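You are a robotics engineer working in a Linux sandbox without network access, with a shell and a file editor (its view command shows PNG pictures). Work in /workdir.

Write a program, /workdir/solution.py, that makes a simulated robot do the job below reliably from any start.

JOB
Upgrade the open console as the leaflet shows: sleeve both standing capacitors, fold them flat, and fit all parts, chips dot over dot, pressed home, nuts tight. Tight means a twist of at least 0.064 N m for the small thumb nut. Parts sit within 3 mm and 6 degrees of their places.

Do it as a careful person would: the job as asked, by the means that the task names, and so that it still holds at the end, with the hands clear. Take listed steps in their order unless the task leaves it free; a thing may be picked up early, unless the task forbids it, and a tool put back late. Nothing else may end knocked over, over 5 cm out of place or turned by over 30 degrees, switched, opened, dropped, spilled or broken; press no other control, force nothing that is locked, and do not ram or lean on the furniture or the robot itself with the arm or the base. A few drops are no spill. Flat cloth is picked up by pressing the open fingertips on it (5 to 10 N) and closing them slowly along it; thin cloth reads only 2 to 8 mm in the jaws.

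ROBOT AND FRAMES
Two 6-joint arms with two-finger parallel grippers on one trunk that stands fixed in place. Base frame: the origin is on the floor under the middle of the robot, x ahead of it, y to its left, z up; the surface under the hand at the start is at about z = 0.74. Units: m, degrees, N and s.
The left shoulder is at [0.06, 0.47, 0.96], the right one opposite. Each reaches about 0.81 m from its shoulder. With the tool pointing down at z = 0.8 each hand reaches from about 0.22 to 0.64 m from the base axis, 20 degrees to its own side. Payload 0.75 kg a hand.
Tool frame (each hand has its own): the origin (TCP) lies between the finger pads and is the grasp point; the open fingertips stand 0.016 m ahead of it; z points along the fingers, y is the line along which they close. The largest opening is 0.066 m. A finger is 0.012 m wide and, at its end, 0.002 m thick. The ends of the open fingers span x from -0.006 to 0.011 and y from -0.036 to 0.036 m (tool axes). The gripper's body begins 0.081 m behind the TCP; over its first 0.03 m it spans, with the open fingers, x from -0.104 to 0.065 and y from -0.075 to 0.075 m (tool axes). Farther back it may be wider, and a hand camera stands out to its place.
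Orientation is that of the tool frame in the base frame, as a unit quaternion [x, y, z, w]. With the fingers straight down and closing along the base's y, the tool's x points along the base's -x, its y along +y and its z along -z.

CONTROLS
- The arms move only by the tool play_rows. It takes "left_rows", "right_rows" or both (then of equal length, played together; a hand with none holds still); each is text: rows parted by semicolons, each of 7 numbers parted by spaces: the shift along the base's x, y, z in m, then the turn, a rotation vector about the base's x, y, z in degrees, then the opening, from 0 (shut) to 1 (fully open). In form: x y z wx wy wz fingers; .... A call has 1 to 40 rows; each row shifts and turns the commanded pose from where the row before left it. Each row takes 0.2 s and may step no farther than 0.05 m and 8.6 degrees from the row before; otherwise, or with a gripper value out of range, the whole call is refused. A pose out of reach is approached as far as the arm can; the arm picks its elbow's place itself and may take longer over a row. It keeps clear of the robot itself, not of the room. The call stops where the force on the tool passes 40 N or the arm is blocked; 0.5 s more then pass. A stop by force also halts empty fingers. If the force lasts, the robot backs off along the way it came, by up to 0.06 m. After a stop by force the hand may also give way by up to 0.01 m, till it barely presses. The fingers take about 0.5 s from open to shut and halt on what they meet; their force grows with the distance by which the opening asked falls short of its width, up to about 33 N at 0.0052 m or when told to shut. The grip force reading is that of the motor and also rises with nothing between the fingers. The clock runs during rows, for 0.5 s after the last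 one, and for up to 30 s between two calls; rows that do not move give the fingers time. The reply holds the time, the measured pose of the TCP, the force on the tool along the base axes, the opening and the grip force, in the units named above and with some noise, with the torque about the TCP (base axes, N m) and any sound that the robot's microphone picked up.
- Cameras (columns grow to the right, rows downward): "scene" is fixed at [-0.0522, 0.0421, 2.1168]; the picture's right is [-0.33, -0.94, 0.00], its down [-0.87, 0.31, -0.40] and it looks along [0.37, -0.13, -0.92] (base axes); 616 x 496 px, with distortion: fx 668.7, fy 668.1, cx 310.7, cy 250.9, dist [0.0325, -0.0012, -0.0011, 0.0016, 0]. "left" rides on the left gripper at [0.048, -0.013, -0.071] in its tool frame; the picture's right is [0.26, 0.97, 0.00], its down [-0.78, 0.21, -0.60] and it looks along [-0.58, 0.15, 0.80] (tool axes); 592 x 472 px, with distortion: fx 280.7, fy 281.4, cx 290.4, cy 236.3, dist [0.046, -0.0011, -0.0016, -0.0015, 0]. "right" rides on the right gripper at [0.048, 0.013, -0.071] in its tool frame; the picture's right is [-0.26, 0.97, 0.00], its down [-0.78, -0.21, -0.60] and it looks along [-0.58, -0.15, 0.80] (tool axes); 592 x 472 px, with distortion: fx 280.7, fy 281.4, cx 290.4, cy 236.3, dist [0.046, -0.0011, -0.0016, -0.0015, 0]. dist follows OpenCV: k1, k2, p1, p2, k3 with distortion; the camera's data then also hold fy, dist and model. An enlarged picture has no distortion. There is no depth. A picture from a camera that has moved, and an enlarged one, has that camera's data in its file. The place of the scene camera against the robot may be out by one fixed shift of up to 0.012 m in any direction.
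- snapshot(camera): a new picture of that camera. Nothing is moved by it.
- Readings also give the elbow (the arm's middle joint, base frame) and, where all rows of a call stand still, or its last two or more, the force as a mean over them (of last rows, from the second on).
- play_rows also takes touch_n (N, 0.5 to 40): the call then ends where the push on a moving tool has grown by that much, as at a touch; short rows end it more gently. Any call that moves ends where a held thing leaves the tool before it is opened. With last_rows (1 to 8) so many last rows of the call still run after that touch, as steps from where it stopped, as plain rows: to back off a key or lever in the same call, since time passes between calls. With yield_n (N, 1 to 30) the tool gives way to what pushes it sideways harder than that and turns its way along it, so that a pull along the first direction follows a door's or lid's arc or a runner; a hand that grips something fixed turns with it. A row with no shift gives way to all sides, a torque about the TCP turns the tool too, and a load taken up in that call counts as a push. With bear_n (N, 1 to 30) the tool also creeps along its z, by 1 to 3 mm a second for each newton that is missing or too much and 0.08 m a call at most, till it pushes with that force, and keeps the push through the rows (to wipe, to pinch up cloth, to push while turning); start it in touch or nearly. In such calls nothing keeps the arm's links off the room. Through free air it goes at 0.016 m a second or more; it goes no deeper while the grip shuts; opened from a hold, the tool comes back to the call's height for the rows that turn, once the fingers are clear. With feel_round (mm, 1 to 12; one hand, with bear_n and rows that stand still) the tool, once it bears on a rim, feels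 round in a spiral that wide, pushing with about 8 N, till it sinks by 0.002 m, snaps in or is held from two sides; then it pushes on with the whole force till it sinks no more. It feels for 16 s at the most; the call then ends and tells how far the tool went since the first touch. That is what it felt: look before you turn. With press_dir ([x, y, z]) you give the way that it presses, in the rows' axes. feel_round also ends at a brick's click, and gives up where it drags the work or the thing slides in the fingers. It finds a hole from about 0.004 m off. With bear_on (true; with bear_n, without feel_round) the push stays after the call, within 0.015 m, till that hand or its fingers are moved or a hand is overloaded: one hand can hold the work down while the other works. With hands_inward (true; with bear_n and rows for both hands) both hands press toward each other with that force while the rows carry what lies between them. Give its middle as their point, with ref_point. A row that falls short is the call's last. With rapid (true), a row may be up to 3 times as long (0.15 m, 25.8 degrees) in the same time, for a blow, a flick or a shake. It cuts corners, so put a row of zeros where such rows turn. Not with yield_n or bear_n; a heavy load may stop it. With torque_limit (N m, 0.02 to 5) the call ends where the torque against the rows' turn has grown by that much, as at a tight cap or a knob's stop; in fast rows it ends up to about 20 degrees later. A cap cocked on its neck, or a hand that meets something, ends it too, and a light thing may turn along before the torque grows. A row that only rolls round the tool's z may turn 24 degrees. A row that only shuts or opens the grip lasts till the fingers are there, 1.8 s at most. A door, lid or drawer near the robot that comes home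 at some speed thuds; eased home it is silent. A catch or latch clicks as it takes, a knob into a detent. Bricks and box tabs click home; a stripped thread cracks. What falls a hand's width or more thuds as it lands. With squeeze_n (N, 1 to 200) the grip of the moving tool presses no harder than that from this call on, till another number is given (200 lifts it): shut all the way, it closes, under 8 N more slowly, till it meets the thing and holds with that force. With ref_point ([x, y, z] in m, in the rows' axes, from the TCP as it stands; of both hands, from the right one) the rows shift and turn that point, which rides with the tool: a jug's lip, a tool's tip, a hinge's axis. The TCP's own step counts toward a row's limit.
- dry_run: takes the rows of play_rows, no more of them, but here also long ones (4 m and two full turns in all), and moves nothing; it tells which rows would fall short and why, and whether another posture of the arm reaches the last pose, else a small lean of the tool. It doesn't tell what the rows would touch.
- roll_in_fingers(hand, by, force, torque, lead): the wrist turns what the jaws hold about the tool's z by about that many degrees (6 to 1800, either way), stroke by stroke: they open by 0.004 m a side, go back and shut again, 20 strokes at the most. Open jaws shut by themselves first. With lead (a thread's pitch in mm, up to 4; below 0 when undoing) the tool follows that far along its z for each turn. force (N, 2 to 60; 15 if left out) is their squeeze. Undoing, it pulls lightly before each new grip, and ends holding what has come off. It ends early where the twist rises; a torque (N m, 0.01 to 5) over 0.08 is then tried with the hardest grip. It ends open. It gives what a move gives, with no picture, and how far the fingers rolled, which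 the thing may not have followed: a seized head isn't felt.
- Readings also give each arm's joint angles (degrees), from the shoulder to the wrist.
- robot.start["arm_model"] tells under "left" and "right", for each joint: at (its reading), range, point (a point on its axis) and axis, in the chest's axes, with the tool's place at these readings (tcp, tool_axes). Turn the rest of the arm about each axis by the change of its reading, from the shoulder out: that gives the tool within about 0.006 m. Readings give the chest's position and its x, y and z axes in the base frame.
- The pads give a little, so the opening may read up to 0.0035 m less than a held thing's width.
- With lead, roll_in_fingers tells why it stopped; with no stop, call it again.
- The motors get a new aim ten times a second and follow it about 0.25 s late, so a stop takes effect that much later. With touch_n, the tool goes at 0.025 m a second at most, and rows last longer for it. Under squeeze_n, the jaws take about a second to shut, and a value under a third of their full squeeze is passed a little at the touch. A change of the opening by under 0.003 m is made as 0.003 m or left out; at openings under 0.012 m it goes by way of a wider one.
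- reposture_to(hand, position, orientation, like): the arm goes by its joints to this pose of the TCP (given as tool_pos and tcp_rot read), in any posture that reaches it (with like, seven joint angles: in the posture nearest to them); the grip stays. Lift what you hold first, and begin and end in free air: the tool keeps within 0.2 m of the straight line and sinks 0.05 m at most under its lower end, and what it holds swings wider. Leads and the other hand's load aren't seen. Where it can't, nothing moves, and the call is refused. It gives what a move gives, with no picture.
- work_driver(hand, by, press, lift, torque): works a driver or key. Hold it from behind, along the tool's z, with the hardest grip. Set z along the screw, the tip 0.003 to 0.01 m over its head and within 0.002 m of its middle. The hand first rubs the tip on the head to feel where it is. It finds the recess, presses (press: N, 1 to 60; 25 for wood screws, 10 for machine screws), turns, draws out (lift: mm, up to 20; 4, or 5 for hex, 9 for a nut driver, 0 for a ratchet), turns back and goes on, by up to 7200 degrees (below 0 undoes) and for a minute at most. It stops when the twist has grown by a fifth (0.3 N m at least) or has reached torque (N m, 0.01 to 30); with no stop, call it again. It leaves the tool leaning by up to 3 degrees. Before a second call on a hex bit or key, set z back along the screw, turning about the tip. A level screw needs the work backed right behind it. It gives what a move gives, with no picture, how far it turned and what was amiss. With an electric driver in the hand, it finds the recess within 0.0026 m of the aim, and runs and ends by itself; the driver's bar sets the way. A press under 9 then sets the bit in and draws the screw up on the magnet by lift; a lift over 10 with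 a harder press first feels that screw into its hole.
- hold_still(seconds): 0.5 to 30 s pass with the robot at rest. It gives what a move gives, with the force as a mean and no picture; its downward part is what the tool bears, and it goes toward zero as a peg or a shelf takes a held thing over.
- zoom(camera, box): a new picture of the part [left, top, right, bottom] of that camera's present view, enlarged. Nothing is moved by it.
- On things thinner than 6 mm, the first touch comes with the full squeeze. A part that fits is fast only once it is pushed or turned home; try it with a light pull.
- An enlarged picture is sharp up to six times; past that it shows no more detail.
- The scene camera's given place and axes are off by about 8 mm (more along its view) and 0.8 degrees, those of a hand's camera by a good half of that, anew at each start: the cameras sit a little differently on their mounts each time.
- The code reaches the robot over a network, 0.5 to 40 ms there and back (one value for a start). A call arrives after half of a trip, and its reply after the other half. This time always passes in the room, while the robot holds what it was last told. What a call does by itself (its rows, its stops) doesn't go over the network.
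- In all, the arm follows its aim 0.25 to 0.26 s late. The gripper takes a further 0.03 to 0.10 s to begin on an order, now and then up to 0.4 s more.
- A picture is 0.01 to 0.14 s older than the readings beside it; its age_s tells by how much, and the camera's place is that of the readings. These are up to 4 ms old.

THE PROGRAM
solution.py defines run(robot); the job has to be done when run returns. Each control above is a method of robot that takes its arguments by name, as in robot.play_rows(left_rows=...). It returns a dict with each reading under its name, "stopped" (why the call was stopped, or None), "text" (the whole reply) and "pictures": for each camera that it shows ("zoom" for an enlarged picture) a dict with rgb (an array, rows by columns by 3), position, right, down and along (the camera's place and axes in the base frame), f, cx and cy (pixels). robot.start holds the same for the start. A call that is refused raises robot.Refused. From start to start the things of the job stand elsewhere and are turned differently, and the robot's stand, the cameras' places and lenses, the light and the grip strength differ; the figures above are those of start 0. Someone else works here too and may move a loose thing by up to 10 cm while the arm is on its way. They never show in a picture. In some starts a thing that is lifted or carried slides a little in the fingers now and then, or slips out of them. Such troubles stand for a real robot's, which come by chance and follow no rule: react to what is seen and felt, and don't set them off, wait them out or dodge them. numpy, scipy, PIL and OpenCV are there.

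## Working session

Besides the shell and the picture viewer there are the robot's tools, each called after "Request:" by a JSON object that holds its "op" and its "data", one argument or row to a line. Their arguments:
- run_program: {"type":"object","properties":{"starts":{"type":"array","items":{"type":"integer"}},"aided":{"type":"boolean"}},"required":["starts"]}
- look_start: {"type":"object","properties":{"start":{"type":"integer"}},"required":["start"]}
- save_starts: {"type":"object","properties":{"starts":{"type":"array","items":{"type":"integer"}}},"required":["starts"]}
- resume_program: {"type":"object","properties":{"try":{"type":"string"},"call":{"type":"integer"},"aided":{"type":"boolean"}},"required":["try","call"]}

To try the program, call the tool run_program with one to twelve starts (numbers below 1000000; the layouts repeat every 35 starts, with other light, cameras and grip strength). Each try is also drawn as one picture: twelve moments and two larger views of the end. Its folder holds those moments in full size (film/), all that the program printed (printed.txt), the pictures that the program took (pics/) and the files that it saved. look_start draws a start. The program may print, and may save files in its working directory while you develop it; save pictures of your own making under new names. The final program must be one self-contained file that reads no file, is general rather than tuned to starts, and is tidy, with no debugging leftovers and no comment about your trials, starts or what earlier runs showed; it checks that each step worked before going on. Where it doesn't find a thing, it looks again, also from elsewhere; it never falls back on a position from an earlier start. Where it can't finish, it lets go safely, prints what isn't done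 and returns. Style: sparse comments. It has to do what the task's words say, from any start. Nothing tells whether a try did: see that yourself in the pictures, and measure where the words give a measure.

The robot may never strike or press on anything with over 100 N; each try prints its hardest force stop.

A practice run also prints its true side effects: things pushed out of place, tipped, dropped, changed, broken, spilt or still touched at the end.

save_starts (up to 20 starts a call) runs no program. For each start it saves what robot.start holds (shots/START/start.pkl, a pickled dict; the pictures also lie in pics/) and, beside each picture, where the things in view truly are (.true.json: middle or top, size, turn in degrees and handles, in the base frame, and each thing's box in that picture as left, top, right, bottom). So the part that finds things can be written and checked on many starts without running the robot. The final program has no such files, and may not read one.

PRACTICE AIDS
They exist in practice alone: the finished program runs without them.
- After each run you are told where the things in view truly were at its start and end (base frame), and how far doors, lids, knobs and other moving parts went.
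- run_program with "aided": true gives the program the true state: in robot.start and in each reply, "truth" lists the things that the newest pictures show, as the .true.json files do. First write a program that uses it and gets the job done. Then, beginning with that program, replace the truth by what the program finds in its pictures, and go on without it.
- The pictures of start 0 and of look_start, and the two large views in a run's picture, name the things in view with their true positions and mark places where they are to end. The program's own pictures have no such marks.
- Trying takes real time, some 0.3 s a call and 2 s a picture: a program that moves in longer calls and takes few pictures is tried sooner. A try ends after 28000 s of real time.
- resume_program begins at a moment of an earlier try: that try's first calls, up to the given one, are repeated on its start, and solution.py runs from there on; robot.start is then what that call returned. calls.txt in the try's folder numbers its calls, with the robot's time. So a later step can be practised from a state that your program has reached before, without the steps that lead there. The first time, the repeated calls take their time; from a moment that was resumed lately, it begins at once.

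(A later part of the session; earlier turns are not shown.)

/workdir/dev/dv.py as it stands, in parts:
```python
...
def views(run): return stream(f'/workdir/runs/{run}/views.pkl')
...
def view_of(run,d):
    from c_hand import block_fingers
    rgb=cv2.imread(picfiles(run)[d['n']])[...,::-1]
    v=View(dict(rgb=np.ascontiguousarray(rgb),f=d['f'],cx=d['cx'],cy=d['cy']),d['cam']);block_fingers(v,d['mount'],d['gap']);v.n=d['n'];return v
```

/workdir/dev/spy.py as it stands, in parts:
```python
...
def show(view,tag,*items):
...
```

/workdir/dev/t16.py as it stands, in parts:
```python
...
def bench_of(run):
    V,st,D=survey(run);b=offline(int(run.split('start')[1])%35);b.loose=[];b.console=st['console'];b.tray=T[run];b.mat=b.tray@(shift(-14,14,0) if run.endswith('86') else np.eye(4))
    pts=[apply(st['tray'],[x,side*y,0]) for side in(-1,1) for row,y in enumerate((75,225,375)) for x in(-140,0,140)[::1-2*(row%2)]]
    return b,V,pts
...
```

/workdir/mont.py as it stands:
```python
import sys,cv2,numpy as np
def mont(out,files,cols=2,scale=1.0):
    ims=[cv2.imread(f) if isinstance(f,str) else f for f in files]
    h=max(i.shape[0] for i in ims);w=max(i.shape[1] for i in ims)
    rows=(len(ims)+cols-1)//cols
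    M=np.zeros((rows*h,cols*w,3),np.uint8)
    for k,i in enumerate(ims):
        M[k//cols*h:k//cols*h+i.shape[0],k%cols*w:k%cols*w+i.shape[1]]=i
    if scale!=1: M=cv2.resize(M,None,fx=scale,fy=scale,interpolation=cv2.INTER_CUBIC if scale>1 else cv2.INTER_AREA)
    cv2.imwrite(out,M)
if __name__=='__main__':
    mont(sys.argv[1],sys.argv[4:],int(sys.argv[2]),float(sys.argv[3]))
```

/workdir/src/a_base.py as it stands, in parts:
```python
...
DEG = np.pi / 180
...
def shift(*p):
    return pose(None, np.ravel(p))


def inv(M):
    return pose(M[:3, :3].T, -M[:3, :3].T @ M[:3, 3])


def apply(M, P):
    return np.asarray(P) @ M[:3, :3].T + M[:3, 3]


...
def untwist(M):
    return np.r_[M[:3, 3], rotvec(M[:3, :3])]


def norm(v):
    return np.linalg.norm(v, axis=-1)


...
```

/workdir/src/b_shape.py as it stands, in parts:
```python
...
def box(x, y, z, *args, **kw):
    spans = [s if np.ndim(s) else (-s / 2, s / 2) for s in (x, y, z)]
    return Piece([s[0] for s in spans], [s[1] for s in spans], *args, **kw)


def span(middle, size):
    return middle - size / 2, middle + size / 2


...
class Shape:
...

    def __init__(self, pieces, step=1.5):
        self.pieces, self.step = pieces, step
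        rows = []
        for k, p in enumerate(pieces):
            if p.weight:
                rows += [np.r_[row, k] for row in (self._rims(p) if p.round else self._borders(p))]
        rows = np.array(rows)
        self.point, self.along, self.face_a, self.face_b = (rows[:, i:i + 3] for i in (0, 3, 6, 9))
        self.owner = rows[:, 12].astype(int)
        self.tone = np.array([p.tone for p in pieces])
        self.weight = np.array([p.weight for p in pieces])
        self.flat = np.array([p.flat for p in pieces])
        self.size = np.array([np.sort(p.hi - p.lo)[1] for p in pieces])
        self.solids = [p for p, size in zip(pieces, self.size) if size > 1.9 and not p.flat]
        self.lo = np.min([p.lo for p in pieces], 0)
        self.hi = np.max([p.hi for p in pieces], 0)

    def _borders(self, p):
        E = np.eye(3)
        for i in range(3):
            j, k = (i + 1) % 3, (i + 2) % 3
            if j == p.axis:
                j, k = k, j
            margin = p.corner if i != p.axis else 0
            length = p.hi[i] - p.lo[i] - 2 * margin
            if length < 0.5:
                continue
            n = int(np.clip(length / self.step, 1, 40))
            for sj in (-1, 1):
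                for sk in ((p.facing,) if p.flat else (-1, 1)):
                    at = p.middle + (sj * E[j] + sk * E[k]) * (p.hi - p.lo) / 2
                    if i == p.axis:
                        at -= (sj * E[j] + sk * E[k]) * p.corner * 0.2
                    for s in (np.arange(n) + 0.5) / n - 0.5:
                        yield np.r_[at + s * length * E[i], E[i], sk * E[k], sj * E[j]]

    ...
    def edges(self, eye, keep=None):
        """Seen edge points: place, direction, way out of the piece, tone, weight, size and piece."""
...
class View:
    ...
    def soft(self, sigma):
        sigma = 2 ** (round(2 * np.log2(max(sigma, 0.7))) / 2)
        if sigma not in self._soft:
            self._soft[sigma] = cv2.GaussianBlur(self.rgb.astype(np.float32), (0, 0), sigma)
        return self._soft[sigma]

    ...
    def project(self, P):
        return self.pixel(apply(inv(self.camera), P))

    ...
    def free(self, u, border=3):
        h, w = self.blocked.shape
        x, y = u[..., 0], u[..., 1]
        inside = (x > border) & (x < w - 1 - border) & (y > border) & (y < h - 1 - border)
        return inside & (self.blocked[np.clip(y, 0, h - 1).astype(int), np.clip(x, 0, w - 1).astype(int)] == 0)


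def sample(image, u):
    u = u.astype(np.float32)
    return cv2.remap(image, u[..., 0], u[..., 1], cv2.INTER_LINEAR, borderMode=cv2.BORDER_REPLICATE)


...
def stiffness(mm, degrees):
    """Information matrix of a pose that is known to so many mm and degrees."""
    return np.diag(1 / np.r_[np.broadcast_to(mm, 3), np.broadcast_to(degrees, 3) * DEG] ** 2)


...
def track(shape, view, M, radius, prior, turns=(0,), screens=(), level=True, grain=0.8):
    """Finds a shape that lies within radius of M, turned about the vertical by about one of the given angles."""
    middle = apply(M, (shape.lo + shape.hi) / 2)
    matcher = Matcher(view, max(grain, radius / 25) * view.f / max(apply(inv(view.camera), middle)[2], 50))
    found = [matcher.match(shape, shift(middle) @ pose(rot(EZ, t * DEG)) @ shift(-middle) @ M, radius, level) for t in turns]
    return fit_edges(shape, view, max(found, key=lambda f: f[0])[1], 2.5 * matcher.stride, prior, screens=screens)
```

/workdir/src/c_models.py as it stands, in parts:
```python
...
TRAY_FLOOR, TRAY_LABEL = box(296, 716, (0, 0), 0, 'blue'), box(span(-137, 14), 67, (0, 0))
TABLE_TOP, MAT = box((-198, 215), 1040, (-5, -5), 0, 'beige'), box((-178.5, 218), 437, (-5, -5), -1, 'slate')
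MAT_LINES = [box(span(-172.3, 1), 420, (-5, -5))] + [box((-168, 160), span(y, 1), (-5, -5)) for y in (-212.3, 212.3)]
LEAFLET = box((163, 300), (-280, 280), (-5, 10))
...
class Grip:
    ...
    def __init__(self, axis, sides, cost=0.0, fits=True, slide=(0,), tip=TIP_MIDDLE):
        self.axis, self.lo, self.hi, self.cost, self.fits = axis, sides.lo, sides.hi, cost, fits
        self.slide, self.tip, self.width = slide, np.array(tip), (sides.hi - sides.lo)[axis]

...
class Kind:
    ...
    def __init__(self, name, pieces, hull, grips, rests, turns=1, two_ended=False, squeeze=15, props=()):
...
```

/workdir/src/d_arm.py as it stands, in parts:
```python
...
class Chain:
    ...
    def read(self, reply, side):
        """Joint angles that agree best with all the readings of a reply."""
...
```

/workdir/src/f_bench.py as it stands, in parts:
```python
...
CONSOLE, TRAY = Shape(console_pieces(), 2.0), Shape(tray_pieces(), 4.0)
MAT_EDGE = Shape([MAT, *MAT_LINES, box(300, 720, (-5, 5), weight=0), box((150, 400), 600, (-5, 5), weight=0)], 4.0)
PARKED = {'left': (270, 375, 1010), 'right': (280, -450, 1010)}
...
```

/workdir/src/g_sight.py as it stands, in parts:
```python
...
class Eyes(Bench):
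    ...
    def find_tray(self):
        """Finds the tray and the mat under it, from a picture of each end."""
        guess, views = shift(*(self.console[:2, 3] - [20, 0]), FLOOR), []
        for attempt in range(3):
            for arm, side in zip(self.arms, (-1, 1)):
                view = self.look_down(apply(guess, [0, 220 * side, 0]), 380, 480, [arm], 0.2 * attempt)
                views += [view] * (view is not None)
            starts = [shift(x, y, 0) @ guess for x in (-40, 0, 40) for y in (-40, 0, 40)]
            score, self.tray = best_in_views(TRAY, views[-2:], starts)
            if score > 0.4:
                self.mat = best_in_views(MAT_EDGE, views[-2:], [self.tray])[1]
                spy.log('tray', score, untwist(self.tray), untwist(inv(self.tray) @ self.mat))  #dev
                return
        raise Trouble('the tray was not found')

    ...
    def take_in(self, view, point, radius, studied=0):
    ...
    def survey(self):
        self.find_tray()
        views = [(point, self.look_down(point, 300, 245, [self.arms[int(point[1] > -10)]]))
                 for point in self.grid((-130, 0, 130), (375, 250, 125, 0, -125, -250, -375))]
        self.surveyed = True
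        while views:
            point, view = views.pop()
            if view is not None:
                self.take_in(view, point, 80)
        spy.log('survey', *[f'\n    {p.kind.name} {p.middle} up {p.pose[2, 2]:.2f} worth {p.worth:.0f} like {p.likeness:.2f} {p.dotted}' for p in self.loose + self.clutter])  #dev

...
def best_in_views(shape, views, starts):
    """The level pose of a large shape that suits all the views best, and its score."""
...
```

View /workdir/start0/pics/000_scene.png

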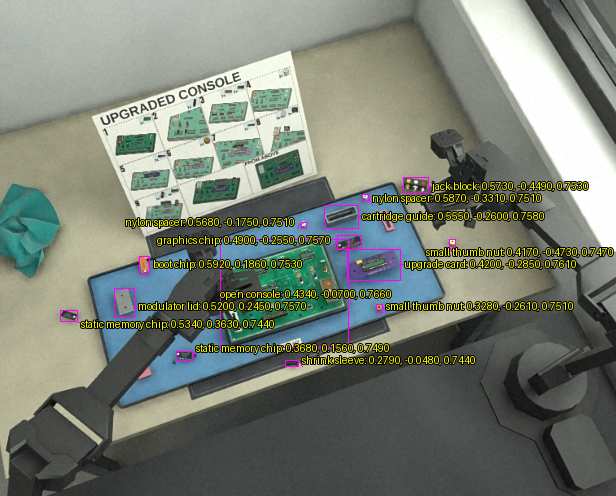

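```bash
cd /workdir/dev; cat t16.py | head -20; cat dv.py; cat > t27.py <<'E'
from t16 import *
import spy
os.chdir('/tmp')
for s in (86,113,114):
    run=f'011_start{s}';vs=views(run);st=[v for v in vs if v.get('tag')=='survey'][0];cams=[v for v in vs if 'cam' in v]
    V=[view_of(run,cams[i-1]) for i,v in enumerate(cams) if v['n'] in(st['views'][0],st['views'][9])];t=time.time()
    g=shift(*(st['console'][:2,3]-[20,0]),FLOOR);sc,M=best_in_views(TRAY,V,[shift(x,y,0)@g for x in(-40,0,40) for y in(-40,0,40)])
    for k,v in enumerate(V):
        f=track(MAT_EDGE,v,M,25,stiffness((20,20,1),(.3,.3,1)),grain=1.6);print(s,k,f.score,f.seen,untwist(inv(M)@f.pose))
        spy.S=type('S',(),{'n':s*10+k});spy.show(v,'mat',(TRAY,M),(MAT_EDGE,f.pose));spy.S=None
E
OMP_NUM_THREADS=1 python3 t27.py; cd /workdir; python3 mont.py /tmp/m.png 3 0.8 /tmp/dbg/*mat.jpg
```

```text
from sv import *
from aid import *
import time
T=pickle.load(open('/workdir/tmp/trays.pkl','rb'));GT=pickle.load(open('/workdir/tmp/gt.pkl','rb'))
def bench_of(run):
    V,st,D=survey(run);b=offline(int(run.split('start')[1])%35);b.loose=[];b.console=st['console'];b.tray=T[run];b.mat=b.tray@(shift(-14,14,0) if run.endswith('86') else np.eye(4))
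    pts=[apply(st['tray'],[x,side*y,0]) for side in(-1,1) for row,y in enumerate((75,225,375)) for x in(-140,0,140)[::1-2*(row%2)]]
    return b,V,pts
if __name__=='__main__':
  crops=[]
  for s in sys.argv[1:]:
    run=f'011_start{s}';b,V,pts=bench_of(run);t=time.time();land=b.terrain();fits=[];ts=0
    for v,p in zip(V,pts):
        t1=time.time();S=Sight(b,v,p);ts+=time.time()-t1
        for f in S.parts(KINDS,p,82,land): f.view=v;fits.append(f)
    got=share_out(fits,[k for k,_ in STEPS]);print(run,len(fits),'fits',len(got),'got',round(ts,1),round(time.time()-t,1),'s')
    for f in got:
        c=apply(f.pose,f.kind.middle);g=min([g for g in GT[run] if g[0]==f.kind.name],key=lambda g:norm(g[1]-c),default=None)
        tilt=angle(f.pose[:3,2],EZ)/DEG
        rival=max([o for o in fits if o.kind is not f.kind and overlap(o,f)>.35],key=lambda o:o.worth,default=None)
import sys; sys.path[:0]=['/workdir/src','/workdir/dev','/workdir']
from b_shape import *
import pickle
from mont import mont
def load(run): return pickle.load(open(f'/workdir/runs/{run}/rec.pkl','rb'))
def camera_of(p):
    u,_,v=np.linalg.svd(np.array([p['right'],p['down'],p['along']]).T)
    return pose(u@v,np.array(p['position'])*1000)
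def truthB(tr):
    t=[t for t in tr if t['name']=='open console'][0]
    return pose(rot(EZ,t['yaw']*DEG),[t['centre'][0]*1000,t['centre'][1]*1000,745])
def draw(view,shape,M,label=None,im=None,col=(0,255,255),scale=1):
    if im is None:
        im=np.ascontiguousarray(view.rgb[...,::-1]).copy()
        if scale!=1: im=cv2.resize(im,None,fx=scale,fy=scale,interpolation=cv2.INTER_CUBIC)
    L=inv(view.camera)@M
    P=shape.edges(inv(L)[:3,3])[0]
    for u in view.pixel(apply(L,P)):
        if np.abs(u).max()<3000: cv2.circle(im,tuple((((u+.5)*scale-.5)*16).astype(int)),12,col,-1,cv2.LINE_AA,4)
    if label is not None: cv2.putText(im,str(label),(4,16),0,0.55,(0,255,255),2)
    return im
from scipy.spatial.transform import Rotation as Ro
def toolof(r,h): return pose(Ro.from_quat(r[h+'_tcp_rot']).as_matrix(),np.array(r[h+'_tool_pos'])*1000)
np.set_printoptions(precision=2,suppress=True,linewidth=170)
def stream(path):
    out=[];f=open(path,'rb')
    while True:
        try: out.append(pickle.load(f))
        except EOFError: return out
def replies(run): return stream(f'/workdir/runs/{run}/replies.pkl')
def views(run): return stream(f'/workdir/runs/{run}/views.pkl')
import glob,functools,os
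@functools.lru_cache(None)
def picfiles(run):
    calls=[int(l.split()[0]) for l in open(f'/workdir/runs/{run}/calls.txt') if l.split()[-1]=='zoom']
    files=sorted(glob.glob(f'/workdir/runs/{run}/pics/*_zoom.png'),key=lambda f:int(os.path.basename(f).split('_')[0]))
    return dict(zip(calls,files))
def view_of(run,d):
    from c_hand import block_fingers
    rgb=cv2.imread(picfiles(run)[d['n']])[...,::-1]
    v=View(dict(rgb=np.ascontiguousarray(rgb),f=d['f'],cx=d['cx'],cy=d['cy']),d['cam']);block_fingers(v,d['mount'],d['gap']);v.n=d['n'];return v
86 0 0.742640448785851 12.0 [-16.4  14.8  -0.    0.   -0.   -0. ]
86 1 0.7796356015004333 8.0 [-13.26  14.68   0.01   0.     0.     0.  ]
113 0 0.7302853703825155 10.0 [-2.14  1.48 -0.    0.   -0.   -0.  ]
113 1 0.8068479787181928 8.0 [-1.72 -0.73  0.    0.    0.    0.  ]
114 0 0.0 0.0 [-1.07  0.78  0.    0.    0.    0.  ]
114 1 0.7264892274779496 8.0 [-2.34 -0.8   0.    0.    0.    0.  ]
```

View /tmp/m.png

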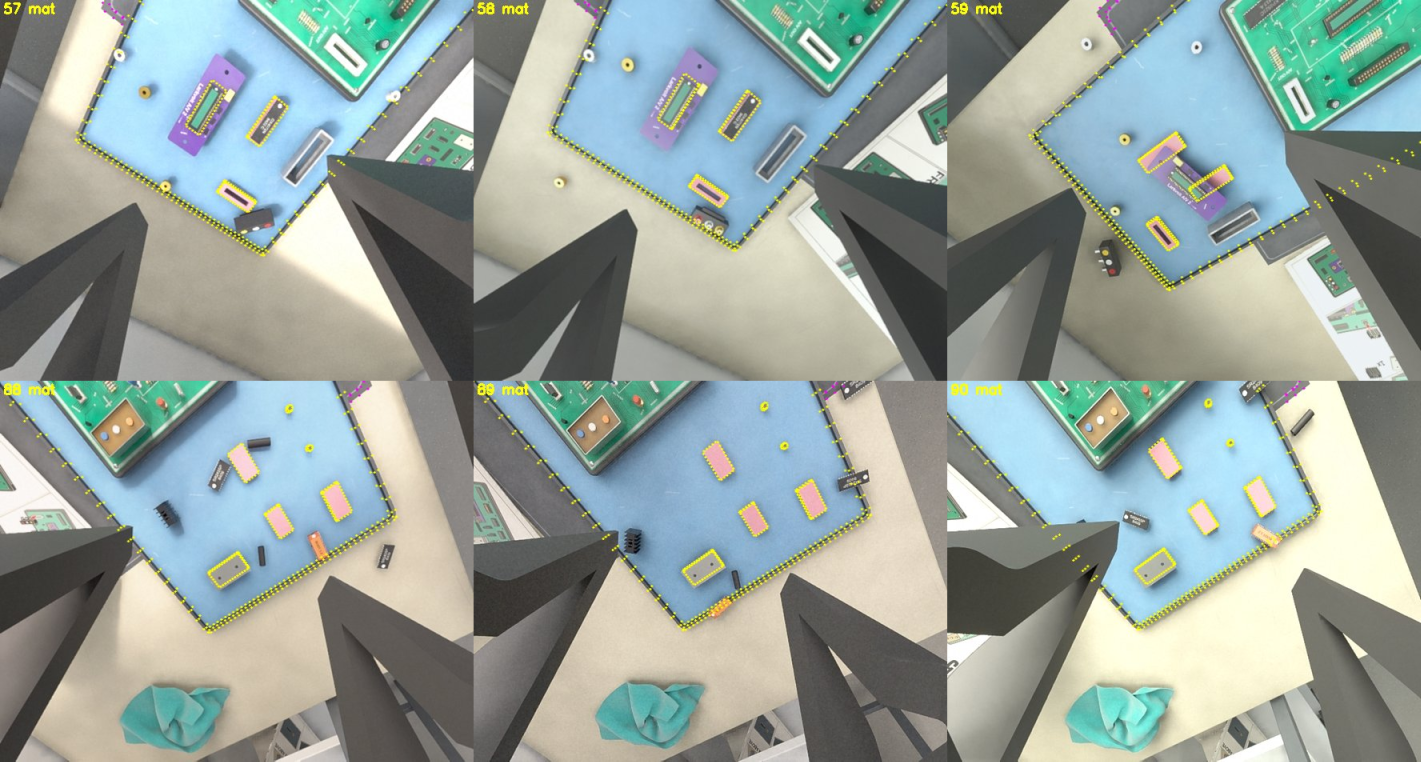

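```bash
cd /workdir; python3 - <<'E'
import re
def sub(f,a,b):
    s=open(f).read();assert a in s,(f,a);open(f,'w').write(s.replace(a,b))
sub('src/b_shape.py','''    def __init__(self, pieces, step=1.5):
        self.pieces, self.step = pieces, step''','''    def __init__(self, pieces, step=1.5, most=40):
        self.pieces, self.step, self.most = pieces, step, most''')
sub('src/b_shape.py','n = int(np.clip(length / self.step, 1, 40))','n = int(np.clip(length / self.step, 1, self.most))')
sub('src/f_bench.py',"weight=0)], 4.0)","weight=0)], 3.0, 150)")
sub('src/c_models.py',"box((-178.5, 218), 437","box((-180.5, 216), 437")
sub('src/c_models.py',"box(span(-172.3, 1), 420, (-5, -5))] + [box((-168, 160)","box(span(-174.3, 1), 420, (-5, -5))] + [box((-170, 158)")
sub('src/g_sight.py','''        """Finds the tray and the mat under it, from a picture of each end."""''','''        """Finds the tray from a picture of each end."""''')
sub('src/g_sight.py','''                self.mat = best_in_views(MAT_EDGE, views[-2:], [self.tray])[1]
                spy.log('tray', score, untwist(self.tray), untwist(inv(self.tray) @ self.mat))  #dev
''','''                self.mat = self.tray
''')
sub('src/g_sight.py','''        self.surveyed = True
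        while views:
            point, view = views.pop()
            if view is not None:
                self.take_in(view, point, 80)
''','''        views = [(point, view) for point, view in views if view is not None]
        ends = [min(views, key=lambda v: norm(v[0] - apply(self.tray, [-150, y, 0])))[1] for y in (-220, 220)]
        self.mat, self.surveyed = best_in_views(MAT_EDGE, ends, [self.tray])[1], True
        spy.log('tray', untwist(self.tray), untwist(inv(self.tray) @ self.mat))  #dev
        while views:
            point, view = views.pop()
            self.take_in(view, point, 80)
''')
E
cd dev; cat > t26.py <<'E'
from t16 import *
for s in (113,114,216,210,188,192,151,152,84,86,50,39):
    run=f'011_start{s}';b,V,pts=bench_of(run);t=time.time()
    ends=[min(zip(pts,V),key=lambda v:norm(v[0]-apply(b.tray,[-150,y,0])))[1] for y in(-220,220)]
    s2,m=best_in_views(MAT_EDGE,ends,[b.tray])
    print(s,round(s2,2),untwist(inv(b.tray)@m)[[0,1,5]]/[1,1,DEG],round(time.time()-t,1))
E
OMP_NUM_THREADS=1 python3 t26.py
```

```text
113 0.7 [ 0.8  -0.29 -0.08] 0.2
114 0.69 [ 0.48 -0.79 -0.1 ] 0.2
216 0.57 [-1.16  1.03  0.42] 0.2
210 0.7 [ 0.92  0.96 -0.14] 0.2
188 0.66 [-0.28 -1.05 -0.18] 0.2
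192 0.67 [ 0.8  -0.51 -0.04] 0.2
151 0.7 [ 1.72 -0.45 -0.11] 0.2
152 0.47 [-0.97 -1.02  0.29] 0.2
84 0.68 [ 0.72  0.21 -0.13] 0.2
86 0.22 [-6.56  4.1   0.07] 0.2
50 0.69 [ 0.79  0.21 -0.09] 0.2
39 0.6 [ 0.63 -0.1  -0.01] 0.2
```

```bash
cd /workdir/dev; cat > t27.py <<'E'
from t16 import *
import spy
os.chdir('/tmp');os.system('rm -rf /tmp/dbg')
for s in (86,152):
    run=f'011_start{s}';b,V,pts=bench_of(run)
    ends=[min(zip(pts,V),key=lambda v:norm(v[0]-apply(b.tray,[-150,y,0])))[1] for y in(-220,220)];M=b.tray
    for k,v in enumerate(ends):
        f=track(MAT_EDGE,v,M,25,stiffness((20,20,1),(.3,.3,1)),grain=1.6);print(s,k,f.score,f.seen,untwist(inv(M)@f.pose))
        spy.S=type('S',(),{'n':s*10+k});spy.show(v,'mat',(TRAY,M),(MAT_EDGE,f.pose));spy.S=None
E
OMP_NUM_THREADS=1 python3 t27.py; cd /workdir; python3 mont.py /tmp/m.png 2 0.8 /tmp/dbg/*mat.jpg
```

```text
86 0 0.03477724127794675 104.0 [-23.57   3.63   0.    -0.     0.     0.  ]
86 1 0.27786711935510805 92.0 [-5.79  5.42  0.   -0.    0.   -0.  ]
152 0 0.22080316452150464 77.0 [-6.94  6.34 -0.01  0.   -0.   -0.  ]
152 1 0.6453840880846505 90.0 [ 0.35 -0.24  0.07  0.    0.   -0.  ]
```

View /tmp/m.png

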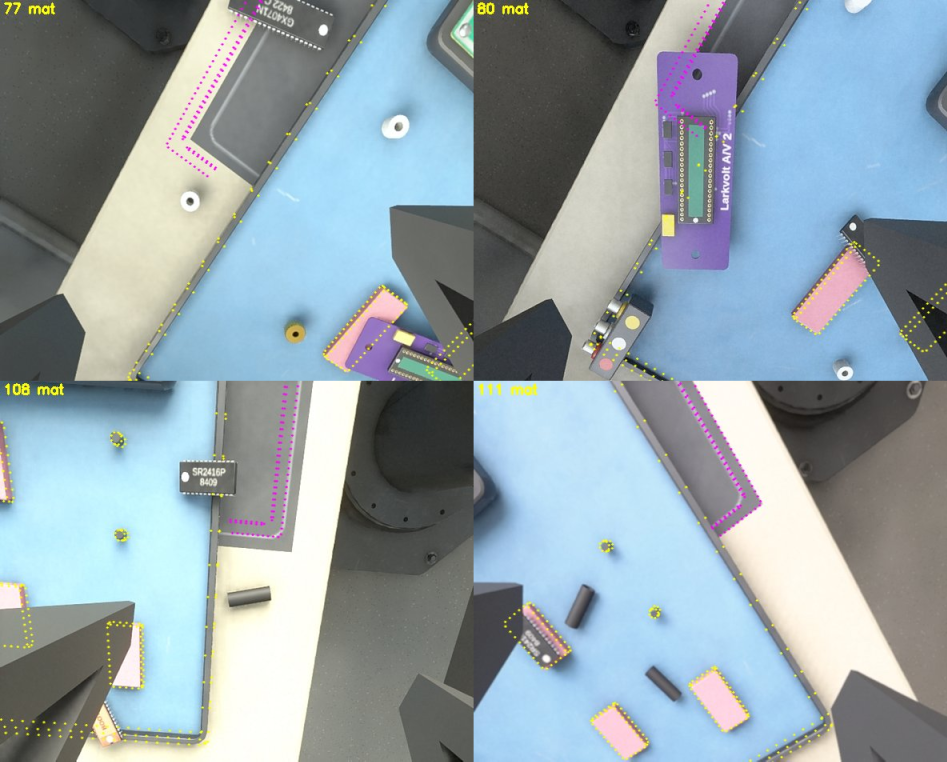

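```bash
cd /workdir; cat > dev/ed.py <<'E'
def sub(f,a,b,n=1):
    f=f if '/' in f else '/workdir/src/'+f
    s=open(f).read();assert s.count(a)>=1,(f,'missing',a);assert n==0 or s.count(a)==n,(f,s.count(a),a);open(f,'w').write(s.replace(a,b))
def cut(f,a,b,new=''):
    """replace from the start of a up to (not including) b"""
    f=f if '/' in f else '/workdir/src/'+f
    s=open(f).read();assert s.count(a)==1,(f,s.count(a),a);i=s.index(a);j=len(s) if b is None else s.index(b,i+len(a));open(f,'w').write(s[:i]+new+s[j:])
E
cd dev; python3 - <<'E'
from ed import *
sub('g_sight.py',"best_in_views(MAT_EDGE, ends, [self.tray])[1], True","mat_under(self.tray, ends), True")
open('/workdir/src/g_sight.py','a').write('''

def mat_under(tray, views):
    """The mat's pose: the shift from the tray's at which its edge stands out most."""
    steps, score = np.array([[x, y, 0] for x in range(-25, 26) for y in range(-25, 26)]), 0
    for view in views:
        P, _, out, tone, *_ = MAT_EDGE.edges(apply(inv(tray), view.camera[:3, 3]))
        u = [view.project(apply(tray, (P + side * out)[(tone < 0) & (P[:, 0] < -150)] + steps[:, None])) for side in (-1.2, 1.2)]
        inside, outside = (sample(view.soft(1.5), v).sum(2) + 30 for v in u)
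        score += np.sum(np.clip(np.log(outside / inside), 0, 0.5) * view.free(u[0]) * view.free(u[1]), 1)
    return tray @ shift(steps[np.argmax(score)])
''')
sub('/workdir/dev/t26.py',"s2,m=best_in_views(MAT_EDGE,ends,[b.tray])","s2,m=0,mat_under(b.tray,ends)")
E
OMP_NUM_THREADS=1 python3 t26.py; sed -n 1,200p /workdir/runs/010_start*/log.txt 2>/dev/null | grep -v "cal \|mount\|find" | head -150
```

```text
113 0 [0. 0. 0.] 0.6
114 0 [0. 0. 0.] 0.5
216 0 [-1.  0.  0.] 0.5
210 0 [1. 1. 0.] 0.5
188 0 [1. 0. 0.] 0.5
192 0 [0. 0. 0.] 0.6
151 0 [1. 0. 0.] 0.5
152 0 [0. 0. 0.] 0.4
84 0 [0. 1. 0.] 0.5
86 0 [-13.  14.   0.] 0.5
50 0 [1. 1. 0.] 0.6
39 0 [0. 0. 0.] 0.5
[31 56s] calibrated right [ 0.03 -0.05  0.04 -0.1  -0.17  1.  ] [-4.63 -7.29  1.61  0.    0.    0.02] [424.25 -50.7  745.     0.     0.    -1.56]
[54 104s] calibrated left [ 0.05 -0.16 -0.05 -2.63 -0.19  1.96] [ 0.04 -8.1   2.18 -0.    0.    0.03] [424.25 -50.7  745.     0.     0.    -1.56]
[55 109s] square 943.07 [424.55 -51.5  745.    -0.    -0.    -1.57]
[55 109s] true console [425. -50. 745.]
[55 109s] plan spacer right final 0.83 0.38 0.21 0.24 tip [0.1  0.   6.09] z [-0.26  0.   -0.97] y [0. 1. 0.]
[58 117s] refit spacer 0.85 78.25 [ 0.49  1.01  0.36 -0.07  0.02 -0.  ]
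[61 119s] refit spacer 0.79 78.9 [ 0.08  0.07 -0.07  0.05 -0.05  0.  ]
[62 120s] descend 9.32 [-0.99 -0.31 -1.27]
[63 121s] descend 3 [0.32 0.04 0.92]
[64 122s] descend 0 [0.54 0.59 0.38]
[64 122s] at grasp 2.08 [0.54 0.59 0.38]
[66 124s] gripped 10.5 11.0 17.3
[67 126s] lifted 10.5
[71 136s] held 0.78 54.2 [ 0.25 -0.05 -1.15  0.41  0.46  0.26]
[73 138s] held 0.85 47.85 [-0.04 -0.14 -0.38  0.09  1.11  0.08]
[73 138s] console 0.82 613.98 [ 0.02 -0.14  0.03  0.06  0.05 -0.05]
[76 140s] held 0.84 45.85 [-0.03 -0.13 -0.35  0.06  1.22  0.06]
[76 140s] console 0.82 598.16 [-0.1  -0.04 -0.01  0.06  0.01  0.05]
[78 143s] descend 2.5 [ 0.21  0.01 -0.86]
[79 144s] feel 19.5 [ 0.01 -0.2  19.21] 2.5
[80 145s] feel 17.5 [ 0.38  0.26 17.65] 2.4
[81 146s] feel 15.5 [ 0.24  0.23 15.81] 3.8
[82 147s] feel 13.5 [ 0.21  0.18 14.22] 3.7
[83 148s] feel 9.5 [ 0.12 -0.19  9.86] 3.7
[84 148s] feel 5.5 [-0.16 -0.    5.9 ] 3.4
[85 149s] feel 1.5 [-0.4  -0.37  1.77] 3.7
[86 150s] feel -2.5 [-0.35 -0.25 -1.79] 6.1
[87 151s] feel -3 [-0.35 -0.16 -1.78] 6.3
[87 151s] left spacer -1.78
[94 158s] console 0.81 516.13 [ 0.09  0.06  0.14 -0.07 -0.03 -0.04]
[94 158s] RESULT spacer 0.89 [-0.56  0.39  0.03] [ 0.14 -0.04 -0.  ]
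[94 158s] plan spacer right final 0.63 0.25 0.26 0.11 tip [0.  0.  7.2] z [ 0.  0. -1.] y [-0. -1. -0.]
[97 165s] refit spacer 0.76 79.6 [0.35 1.72 0.32 0.06 0.13 0.  ]
[100 167s] refit spacer 0.72 79.6 [ 0.16 -0.08  0.36  0.    0.02  0.  ]
[101 168s] descend 8.21 [0.61 0.33 0.06]
[102 169s] descend 3 [ 0.37  0.02 -0.14]
[103 170s] descend 0 [ 0.28 -0.13  0.28]
[103 170s] at grasp 2.15 [ 0.28 -0.13  0.28]
[105 173s] gripped 10.1 11.0 16.6
[106 174s] lifted 10.1
[109 181s] held 0.73 47.85 [-0.65 -0.03 -1.02  0.05  0.12 -0.  ]
[111 182s] held 0.83 43.5 [-0.77 -0.11 -0.48 -0.04  0.71 -0.01]
[111 182s] console 0.8 479.01 [-0.07  0.34 -0.21  0.1  -0.26 -0.03]
[114 185s] held 0.82 43.5 [-0.78 -0.1  -0.46 -0.03  0.72 -0.01]
[114 185s] console 0.8 474.14 [ 0.17  0.14 -0.23  0.12 -0.27  0.07]
[116 188s] descend 2.5 [ 0.15  0.47 -0.4 ]
[117 189s] feel 19.5 [-0.04  0.37 20.52] 2.4
[118 190s] feel 17.5 [ 0.04 -0.04 17.9 ] 3.4
[119 190s] feel 15.5 [-0.08 -0.07 17.2 ] 3.3
[120 192s] feel 13.5 [ 0.23 -0.41 14.56] 3.9
[121 192s] feel 9.5 [ 0.47 -0.28 10.93] 2.8
[122 193s] feel 5.5 [ 0.09 -0.3   6.23] 2.6
[123 194s] feel 1.5 [-0.51 -0.47  1.3 ] 3.9
[124 195s] feel -2.5 [-0.17  0.01 -1.17] 6.3
[125 196s] feel -3 [-0.02  0.04 -1.42] 6.9
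[125 196s] left spacer -1.42
[132 202s] console 0.82 449.36 [-0.16  0.01 -0.31  0.05 -0.15 -0.06]
[132 202s] RESULT spacer 0.84 [0.4  0.64 0.34] [-0.08  0.36 -0.  ]
[132 202s] plan upgrade card right final 0.26 0.07 0.07 0.11 tip [0.  0.  6.5] z [ 0.  0. -1.] y [-0. -1. -0.]
[135 208s] refit upgrade card 0.87 673.82 [ 1.16 -0.19  0.58  0.11 -0.02 -0.18]
[138 210s] refit upgrade card 0.86 663.83 [ 0.37 -0.13  0.   -0.1  -0.04 -0.03]
[139 211s] descend 13.93 [ 0.33 -0.63  0.13]
[140 212s] descend 3 [ 0.63  0.26 -0.01]
[141 213s] descend 0 [0.42 0.26 0.97]
[141 213s] at grasp 14.87 [0.42 0.26 0.97]
[143 216s] gripped 39.3 40.0 13.1
[144 217s] lifted 39.3
[147 221s] held 0.85 642.3 [-0.58 -0.07 -0.99  0.    0.02 -0.13]
[149 223s] held 0.85 646.8 [-0.59 -0.05 -1.04 -0.01  0.02 -0.13]
[149 223s] console 0.78 408.62 [ 0.1   0.1  -0.21  0.07 -0.11 -0.08]
[152 226s] held 0.85 644.8 [-0.6  -0.05 -1.01 -0.08 -0.01 -0.13]
[152 226s] console 0.76 438.81 [ 0.14 -0.22 -0.02  0.02 -0.12  0.03]
[154 229s] descend 2.5 [-0.14 -0.79 -0.78]
[155 230s] descend 2.5 [-0.42 -0.95 -1.68]
[156 230s] descend 2.5 [-0.01 -0.44 -1.76]
[157 232s] feel 9.5 [-0.01 -0.45  9.26] 1.2
[158 232s] feel 7.5 [-0.8   0.18  7.84] 3.6
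[159 233s] feel 5.5 [-0.24  0.14  5.56] 2.1
[160 234s] feel 3.5 [0.41 0.77 3.99] 4.7
[161 235s] feel -0.5 [0.58 0.53 1.49] 6.0
[162 236s] feel -2 [0.46 0.42 0.54] 8.8
[162 236s] left upgrade card 0.54
[165 240s] press 8 [ 0.25 -0.    0.87] [-7.2 -7.  10.2] []
[166 241s] press 14 [ 0.25 -0.01  0.79] [ 0.8  0.9 16. ] []
[167 242s] press 20 [-0.19  0.25 -0.17] [-0.2 -0.6 19.1] ['snap']
[174 249s] console 0.74 387.76 [-0.01  0.12 -0.18  0.03 -0.22 -0.03]
[174 249s] RESULT upgrade card 0.87 [-0.    0.04 -0.1 ] [0.06 0.2  0.02]
[174 249s] plan thumb nut right final 0.45 0.12 0.17 0.17 tip [-3.4  0.   5.5] z [ 0.  0. -1.] y [0. 1. 0.]
[177 256s] refit thumb nut 0.5 80.3 [ 1.02 -1.81  0.23 -0.23  0.27 -0.  ]
[180 259s] refit thumb nut 0.4 80.3 [-0.19  0.17  0.3   0.06  0.08 -0.  ]
[181 260s] descend 11.52 [-0.83 -1.24 -0.91]
[182 261s] descend 3 [-1.38 -1.39 -0.16]
[183 262s] descend 0 [ 0.11 -0.67  0.28]
[183 262s] at grasp 5.48 [ 0.11 -0.67  0.28]
[185 264s] gripped 13.0 13.0 13.9
[186 266s] lifted 13.0
[189 272s] held 0.38 63.25 [ 0.29 -0.02 -1.23 -0.3   2.69  0.02]
[191 273s] held 0.7 55.55 [-0.13 -0.1  -0.46 -0.02  1.67  0.13]
[191 273s] console 0.8 580.68 [-0.02  0.09 -0.08  0.14 -0.21  0.06]
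[194 276s] held 0.71 54.2 [-0.22 -0.09 -0.36 -0.11  1.19  0.11]
[194 276s] console 0.8 562.77 [ 0.08  0.05  0.05  0.04 -0.12 -0.09]
[196 278s] descend 2.5 [-0.57 -0.9  -2.71]
[197 279s] descend 2.5 [-1.36 -1.53 -2.79]
[198 280s] descend 2.5 [-0.5  -0.43 -0.63]
[199 281s] feel 6.5 [-0.16 -0.36  7.49] 2.2
[200 282s] feel 4.5 [-0.12 -0.13  3.57] 3.1
[201 283s] feel 2.5 [-0.03 -0.13  3.47] 7.8
[202 284s] feel 1 [ 0.05 -0.05  3.49] 6.8
[202 284s] left thumb nut 3.49
[204 286s] bear [ 0.43 -0.42  7.53] [ 50.38  54.42  52.07   0.43  72.65 -40.58] -0.01
[205 288s] turn 0 54.68 [-0.25  0.21  7.38] tz -0.06 e5 0.49 13.0 []
[206 290s] turn 0 150.0 [-0.57  0.19  6.57] tz -0.05 e5 0.4 13.0 []
[210 298s] back [ 0.18 -0.25  6.37] tz -0.0
[212 299s] console 0.74 338.44 [ 0.3  -0.39  0.09  0.06 -0.08  0.08]
[212 299s] nut 0.66 [0.14 0.03 3.57]
[215 302s] shut [-0.45  1.38  5.17] 13.7 -0.02
[216 305s] turn 1 -49.99 [-1.09  1.92  5.43] tz -0.0 e5 -0.02 13.7 []
[217 307s] turn 1 50.0 [-1.14  2.35  5.71] tz -0.0 e5 -0.02 13.7 []
[218 309s] turn 1 150.0 [-0.91  2.01  5.92] tz -0.02 e5 0.02 13.4 []
[222 316s] back [ 1.38 -1.81  5.04] tz 0.02
[225 319s] shut [ 0.48 -2.22  4.91] 12.6 -0.01
[226 321s] stop stopped in row 7 (right hand): the held thing left the tool; the commanded pose is now the measured one -50.36 0.0 [-10.15  -8.44   4.54] ['stopped in row 7 (right hand): the held thing left the tool; the commanded pose is now the measured one']
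[231 327s] back [ 5.7  -1.52 20.59] tz -0.02
[233 328s] console 0.77 340.56 [-1.52 -1.19  0.05 -0.08 -0.1   0.62]
[233 328s] nut 0.61 [0.1  0.02 2.8 ]
[236 332s] shut [ 4.45 -2.52 17.49] 0.0 0.04
[243 341s] console 0.8 541.98 [-0.03  0.18 -0.12 -0.05 -0.05  0.07]
[243 341s] RESULT thumb nut 0.65 [-0.4   0.3   3.38] [1.21 1.23 0.  ]
[32 57s] calibrated right [ 0.01  0.38 -0.5  -2.   -1.64 -5.05] [-21.82  34.66   1.12  -0.     0.    -0.08] [510.91 -61.74 745.    -0.    -0.    -1.65]
[54 100s] calibrated left [-0.16  0.14  0.11  2.45 -0.18  0.38] [-12.59  31.8   -0.53   0.    -0.    -0.1 ] [510.91 -61.74 745.    -0.    -0.    -1.65]
[55 105s] square 936.07 [529.59 -45.9  745.     0.     0.    -1.56]
[55 105s] true console [525. -50. 745.]
[59 110s] orient 0.95 [322.02  98.26 744.11]
[59 110s] plan sleeve left final 2.24 0.9 0.2 1.14 tip [-0.1   0.   13.07] z [ 0.79  0.   -0.61] y [0. 1. 0.]
[62 122s] refit sleeve 0.94 84.55 [-0.63  0.87  0.45  0.01  0.1  -0.  ]
[65 125s] refit sleeve 0.91 84.55 [-0.18 -0.16  0.11  0.04  0.11  0.  ]
[66 126s] descend 8.16 [-0.02  0.47 -0.48]
[67 127s] descend 3 [ 0.74 -0.44  0.45]
[68 128s] descend 0 [ 0.89 -0.83  1.64]
[69 128s] at grasp 1.66 [ 0.88 -1.34 -0.13]
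[71 131s] gripped 7.6 8.5 21.4
[72 133s] lifted 7.6
[75 139s] held 0.85 50.55 [-0.05  0.15 -1.08 -0.   -0.37  0.01]
[77 141s] held 0.87 44.5 [-0.4   0.03 -0.39 -0.07  1.51  0.2 ]
[77 141s] console 0.76 256.22 [ 0.27  0.03  0.19 -0.25 -0.1   0.06]
[80 143s] held 0.9 43.15 [-0.39  0.05 -0.38 -0.06  1.48  0.17]
[80 143s] console 0.72 260.12 [ 0.43 -0.66  0.11 -0.12 -0.05  0.01]
[82 146s] descend 2.5 [-0.27 -0.52  0.65]
[83 147s] descend 2.5 [-0.28 -0.52  0.67]
[84 148s] descend 2.5 [-0.2  -0.44  0.55]
```

```bash
cd /workdir; for s in 113 216; do echo == $s; grep -n "left thumb\|bear\|turn \|back \|again\|nut \|shut\|step\|stop\|undo\|RESULT thumb" runs/011_start$s/log.txt | grep -v "plan\|refit" | cut -d: -f2- | cut -c1-150 | head -95; done
```

```text
== 113
[272 354s] left thumb nut 4.91
[273 355s] bear [-0.71  0.69 10.23] [ 50.78  55.08  50.19  -0.61  75.15 -39.89] -0.0
[274 358s] turn 0 [ 0.71  0.9  10.34] tz -0.0 e5 0.29 13.9 []
[277 364s] back [ 1.22  0.66 10.36] [ 1.23 -0.05 10.12]
[279 365s] nut 0.67 3.7
[280 367s] again [ 0.94 -0.58  6.77]
[281 368s] again [0.42 0.73 5.65]
[283 370s] shut [-0.12  0.34  5.55] 13.0
[284 374s] turn 1 [-1.34  0.72  5.  ] tz -0.07 e5 0.7 13.0 []
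[287 380s] back [-1.39  1.69  4.05] [-0.81  1.17  2.12]
[288 382s] again [-0.84  1.26  2.12]
[289 383s] again [-1.48  1.99  2.71]
[291 385s] shut [-1.33  1.96  2.91] 13.7
[292 389s] turn 2 [-1.26  2.4   2.91] tz -0.05 e5 0.55 12.8 []
[295 396s] back [-0.8   1.33  5.23] [-1.41  2.05  2.5 ]
[296 397s] again [0.42 0.37 3.53]
[297 398s] again [0.31 0.46 3.51]
[299 400s] shut [-0.89  0.89  4.64] 13.7
[300 404s] turn 3 [-0.19  2.04  4.18] tz -0.07 e5 0.44 13.7 []
[303 410s] back [-0.55  2.13  2.86] [-1.44  1.84  2.27]
[304 411s] again [-1.46  1.77  2.65]
[305 412s] again [-1.34  1.81  2.83]
[307 415s] shut [-1.43  1.72  2.92] 13.7
[308 418s] turn 4 [-0.3   1.45  4.67] tz 0.01 e5 0.7 12.8 []
[311 424s] back [0.65 0.   7.21] [-0.07  0.47  4.39]
[313 426s] shut [-0.58  1.53  4.75] 13.7
[314 430s] turn 5 [-1.27  2.37  5.07] tz -0.05 e5 0.59 13.7 []
[317 436s] back [1.09 0.11 8.78] [-0.69  1.19  5.17]
[319 437s] nut 0.65 0.88
[320 439s] again [-1.76  0.79  1.15]
[321 440s] again [-1.74  0.87  1.32]
[323 442s] shut [-0.81  1.74  1.37] 13.7
[324 446s] turn 6 [-4.    3.58  1.48] tz -0.08 e5 0.69 12.8 []
[327 452s] back [-1.66  2.31  3.43] [0.62 1.58 3.43]
[329 453s] nut 0.63 0.39
[330 454s] again [-0.91  0.61  1.73]
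[331 455s] again [-0.58  0.37  3.7 ]
[333 458s] shut [-0.38  0.7   4.28] 13.7
[334 461s] turn 7 [-1.01  2.57  4.25] tz -0.05 e5 0.75 13.4 []
[337 467s] back [0.03 1.46 8.54] [0.21 2.06 6.53]
[339 468s] nut 0.65 0.03
[340 470s] again [-0.03 -0.4   5.09]
[341 471s] again [-0.01 -0.23  5.17]
[343 473s] shut hard [-0.13 -0.24  5.24] 13.0
[346 476s] step -140 -0.04 e5 0.41 13.0 []
[349 478s] step -130 -0.05 e5 0.37 13.0 []
[352 481s] step -120 -0.02 e5 0.4 13.0 []
[355 484s] step -110 -0.03 e5 0.43 13.0 []
[358 487s] step -100 -0.02 e5 0.58 13.0 []
[361 490s] step -90 0.03 e5 0.19 12.6 []
[364 492s] step -80 -0.01 e5 0.21 12.6 []
[367 495s] step -70 -0.07 e5 0.38 12.6 []
[370 498s] step -60 -0.09 e5 0.38 12.6 []
[373 501s] step -50 -0.22 e5 0.99 12.6 []
[376 504s] step -40 -0.3 e5 1.12 13.0 []
[379 506s] step -30 -0.06 e5 0.38 13.0 []
[382 509s] step -20 -0.04 e5 0.48 12.4 []
[385 512s] step -10 -0.09 e5 0.6 12.2 []
[386 514s] stop stopped in row 4 (right hand): the held thing left the tool; the commanded pose is now the measured one -0.57 -0.03 [-1.99  4.99  7.3 
[389 519s] back [ 3.77 -1.26 17.38] [ 1.71 -3.16 25.93]
[391 520s] nut 0.11 3.29
[392 521s] again [ 1.04 -2.38 23.47]
[393 522s] again [ 0.48 -1.41 21.32]
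[395 524s] shut hard [ 1.46 -1.06 20.86] 0.0
[396 536s] no stop [ 0.93  1.34 19.06] -0.01 0.0 []
[399 542s] back [ 1.06  2.39 11.13] [-0.01 -0.43 16.02]
[401 543s] nut 0.15 2.41
[402 545s] again [ 0.36 -0.44 16.07]
[403 546s] again [ 0.36  0.57 12.43]
[410 554s] RESULT thumb nut 0.63 [-2.01  4.01  1.56] [0.52 0.48 0.  ]
== 216
[276 376s] left thumb nut 5.24
[277 377s] bear [ 1.21 -2.39 10.55] [ 42.02  53.38  53.82   2.79  71.83 -48.78] -0.01
[278 380s] turn 0 [ 1.48 -3.64 10.79] tz 0.02 e5 0.1 12.9 []
[281 385s] back [ 1.4  -0.87 10.98] [ 0.34 -0.09 10.54]
[283 386s] nut 0.35 4.54
[284 388s] again [ 0.67 -1.2   9.84]
[285 389s] again [-0.48  0.2   7.04]
[287 392s] shut [-1.39  1.24  6.85] 3.3
[288 396s] turn 1 [-3.56  0.89  5.18] tz -0.03 e5 0.45 3.3 []
[291 401s] back [-0.69  2.18  4.37] [-0.4   1.    4.69]
[293 404s] shut [-1.64  0.61  4.37] 3.3
[294 408s] turn 2 [-1.9   0.76  3.28] tz -0.03 e5 0.59 3.3 []
[297 414s] back [-1.34  3.6   3.13] [-0.42  0.97  4.05]
[299 416s] shut [-1.31  0.21  4.17] 3.3
[300 420s] turn 3 [-0.56  0.36  3.81] tz -0.06 e5 0.81 3.3 []
[303 426s] back [-0.37  1.38  3.11] [0.   0.85 3.33]
[305 429s] shut [-0.97  0.26  3.38] 3.3
[306 432s] turn 4 [-1.66  1.05  2.43] tz -0.06 e5 0.66 3.3 []
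[309 438s] back [-1.    2.77  2.18] [-1.01  1.47  3.1 ]
[310 439s] again [-0.74  1.3   3.53]
[312 442s] shut [-1.04  0.49  3.7 ] 3.3
[313 446s] turn 5 [-0.85  0.82  3.12] tz -0.03 e5 0.65 3.3 []
[316 452s] back [-0.24  2.06  3.54] [ 0.76 -0.53  4.04]
[317 453s] again [ 0.34 -0.05  4.18]
[318 454s] again [-0.78  1.29  3.42]
[320 457s] shut [-1.1   2.77  3.53] 3.3
[321 461s] turn 6 [-3.12  2.99  3.53] tz -0.05 e5 0.27 3.3 []
[324 467s] back [-0.18  1.92  5.84] [-0.56 -0.16  7.21]
[326 468s] nut 0.3 2.59
[327 469s] again [ 0.21 -1.39  4.4 ]
[328 470s] again [-1.09  2.17 -0.22]
[330 473s] shut [-1.    3.11 -0.35] 10.0
[331 476s] turn 7 [-3.96  1.55  0.45] tz 0.0 e5 0.4 10.0 []
[334 482s] back [-1.54  4.33  1.28] [-0.41  0.89  3.22]
[336 485s] shut [-0.59  0.22  3.56] 3.3
[337 489s] turn 8 [-2.14  1.87  3.19] tz -0.04 e5 0.38 3.3 []
[340 495s] back [-1.07  2.78  4.3 ] [ 0.75 -1.35  7.1 ]
[341 496s] again [-0.31 -0.04  6.4 ]
[342 497s] again [-0.12 -0.04  6.59]
[344 500s] shut [-0.12  0.01  6.51] 3.3
[345 504s] turn 9 [-1.55  1.89  5.18] tz -0.01 e5 0.46 3.3 []
[348 510s] back [0.19 3.67 7.01] [ 0.68 -1.57  7.92]
[350 511s] nut 0.32 -1.09
[351 512s] again [ 0.91 -1.57  6.6 ]
[352 513s] again [-0.54  0.09  5.13]
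[354 515s] shut hard [-0.65  0.1   4.88] 3.3
[355 527s] no stop [-6.87  0.67  5.08] -0.13 3.3 []
[358 533s] back [-0.03  2.99  8.25] [ 1.24 -0.9   8.83]
[360 534s] nut 0.36 -0.54
[361 535s] again [ 0.73 -0.28  6.56]
[362 536s] again [0.28 1.03 6.53]
[364 538s] shut hard [-1.24 -0.13  6.31] 0.0
[365 552s] no stop [-9.76  1.98  4.94] -0.2 0.0 []
[368 557s] back [-2.62  2.75  6.24] [1.05 0.4  4.25]
[370 558s] nut 0.32 3.37
[371 560s] again [0.17 1.42 3.04]
[377 567s] undo -4 0.0 e5 0.26 0.0 []
[380 570s] undo -8 0.01 e5 0.37 0.0 []
[383 572s] undo -12 -0.0 e5 0.56 0.0 []
[386 575s] undo -16 0.0 e5 0.4 0.0 []
[389 578s] undo -20 0.03 e5 0.26 0.0 []
[392 581s] undo -24 0.05 e5 0.16 0.0 []
[395 584s] undo -28 0.03 e5 0.36 0.0 []
[398 586s] undo -32 0.03 e5 0.03 0.0 []
[401 589s] undo -36 0.01 e5 -0.04 0.0 []
[404 592s] undo -40 0.02 e5 -0.03 0.0 []
[407 594s] undo -44 0.03 e5 0.15 0.0 []
[410 597s] undo -48 0.03 e5 0.01 0.0 []
[417 604s] RESULT thumb nut 0.33 [ 1.63  1.18 -2.26] [-0.1   0.62 -0.  ]
```

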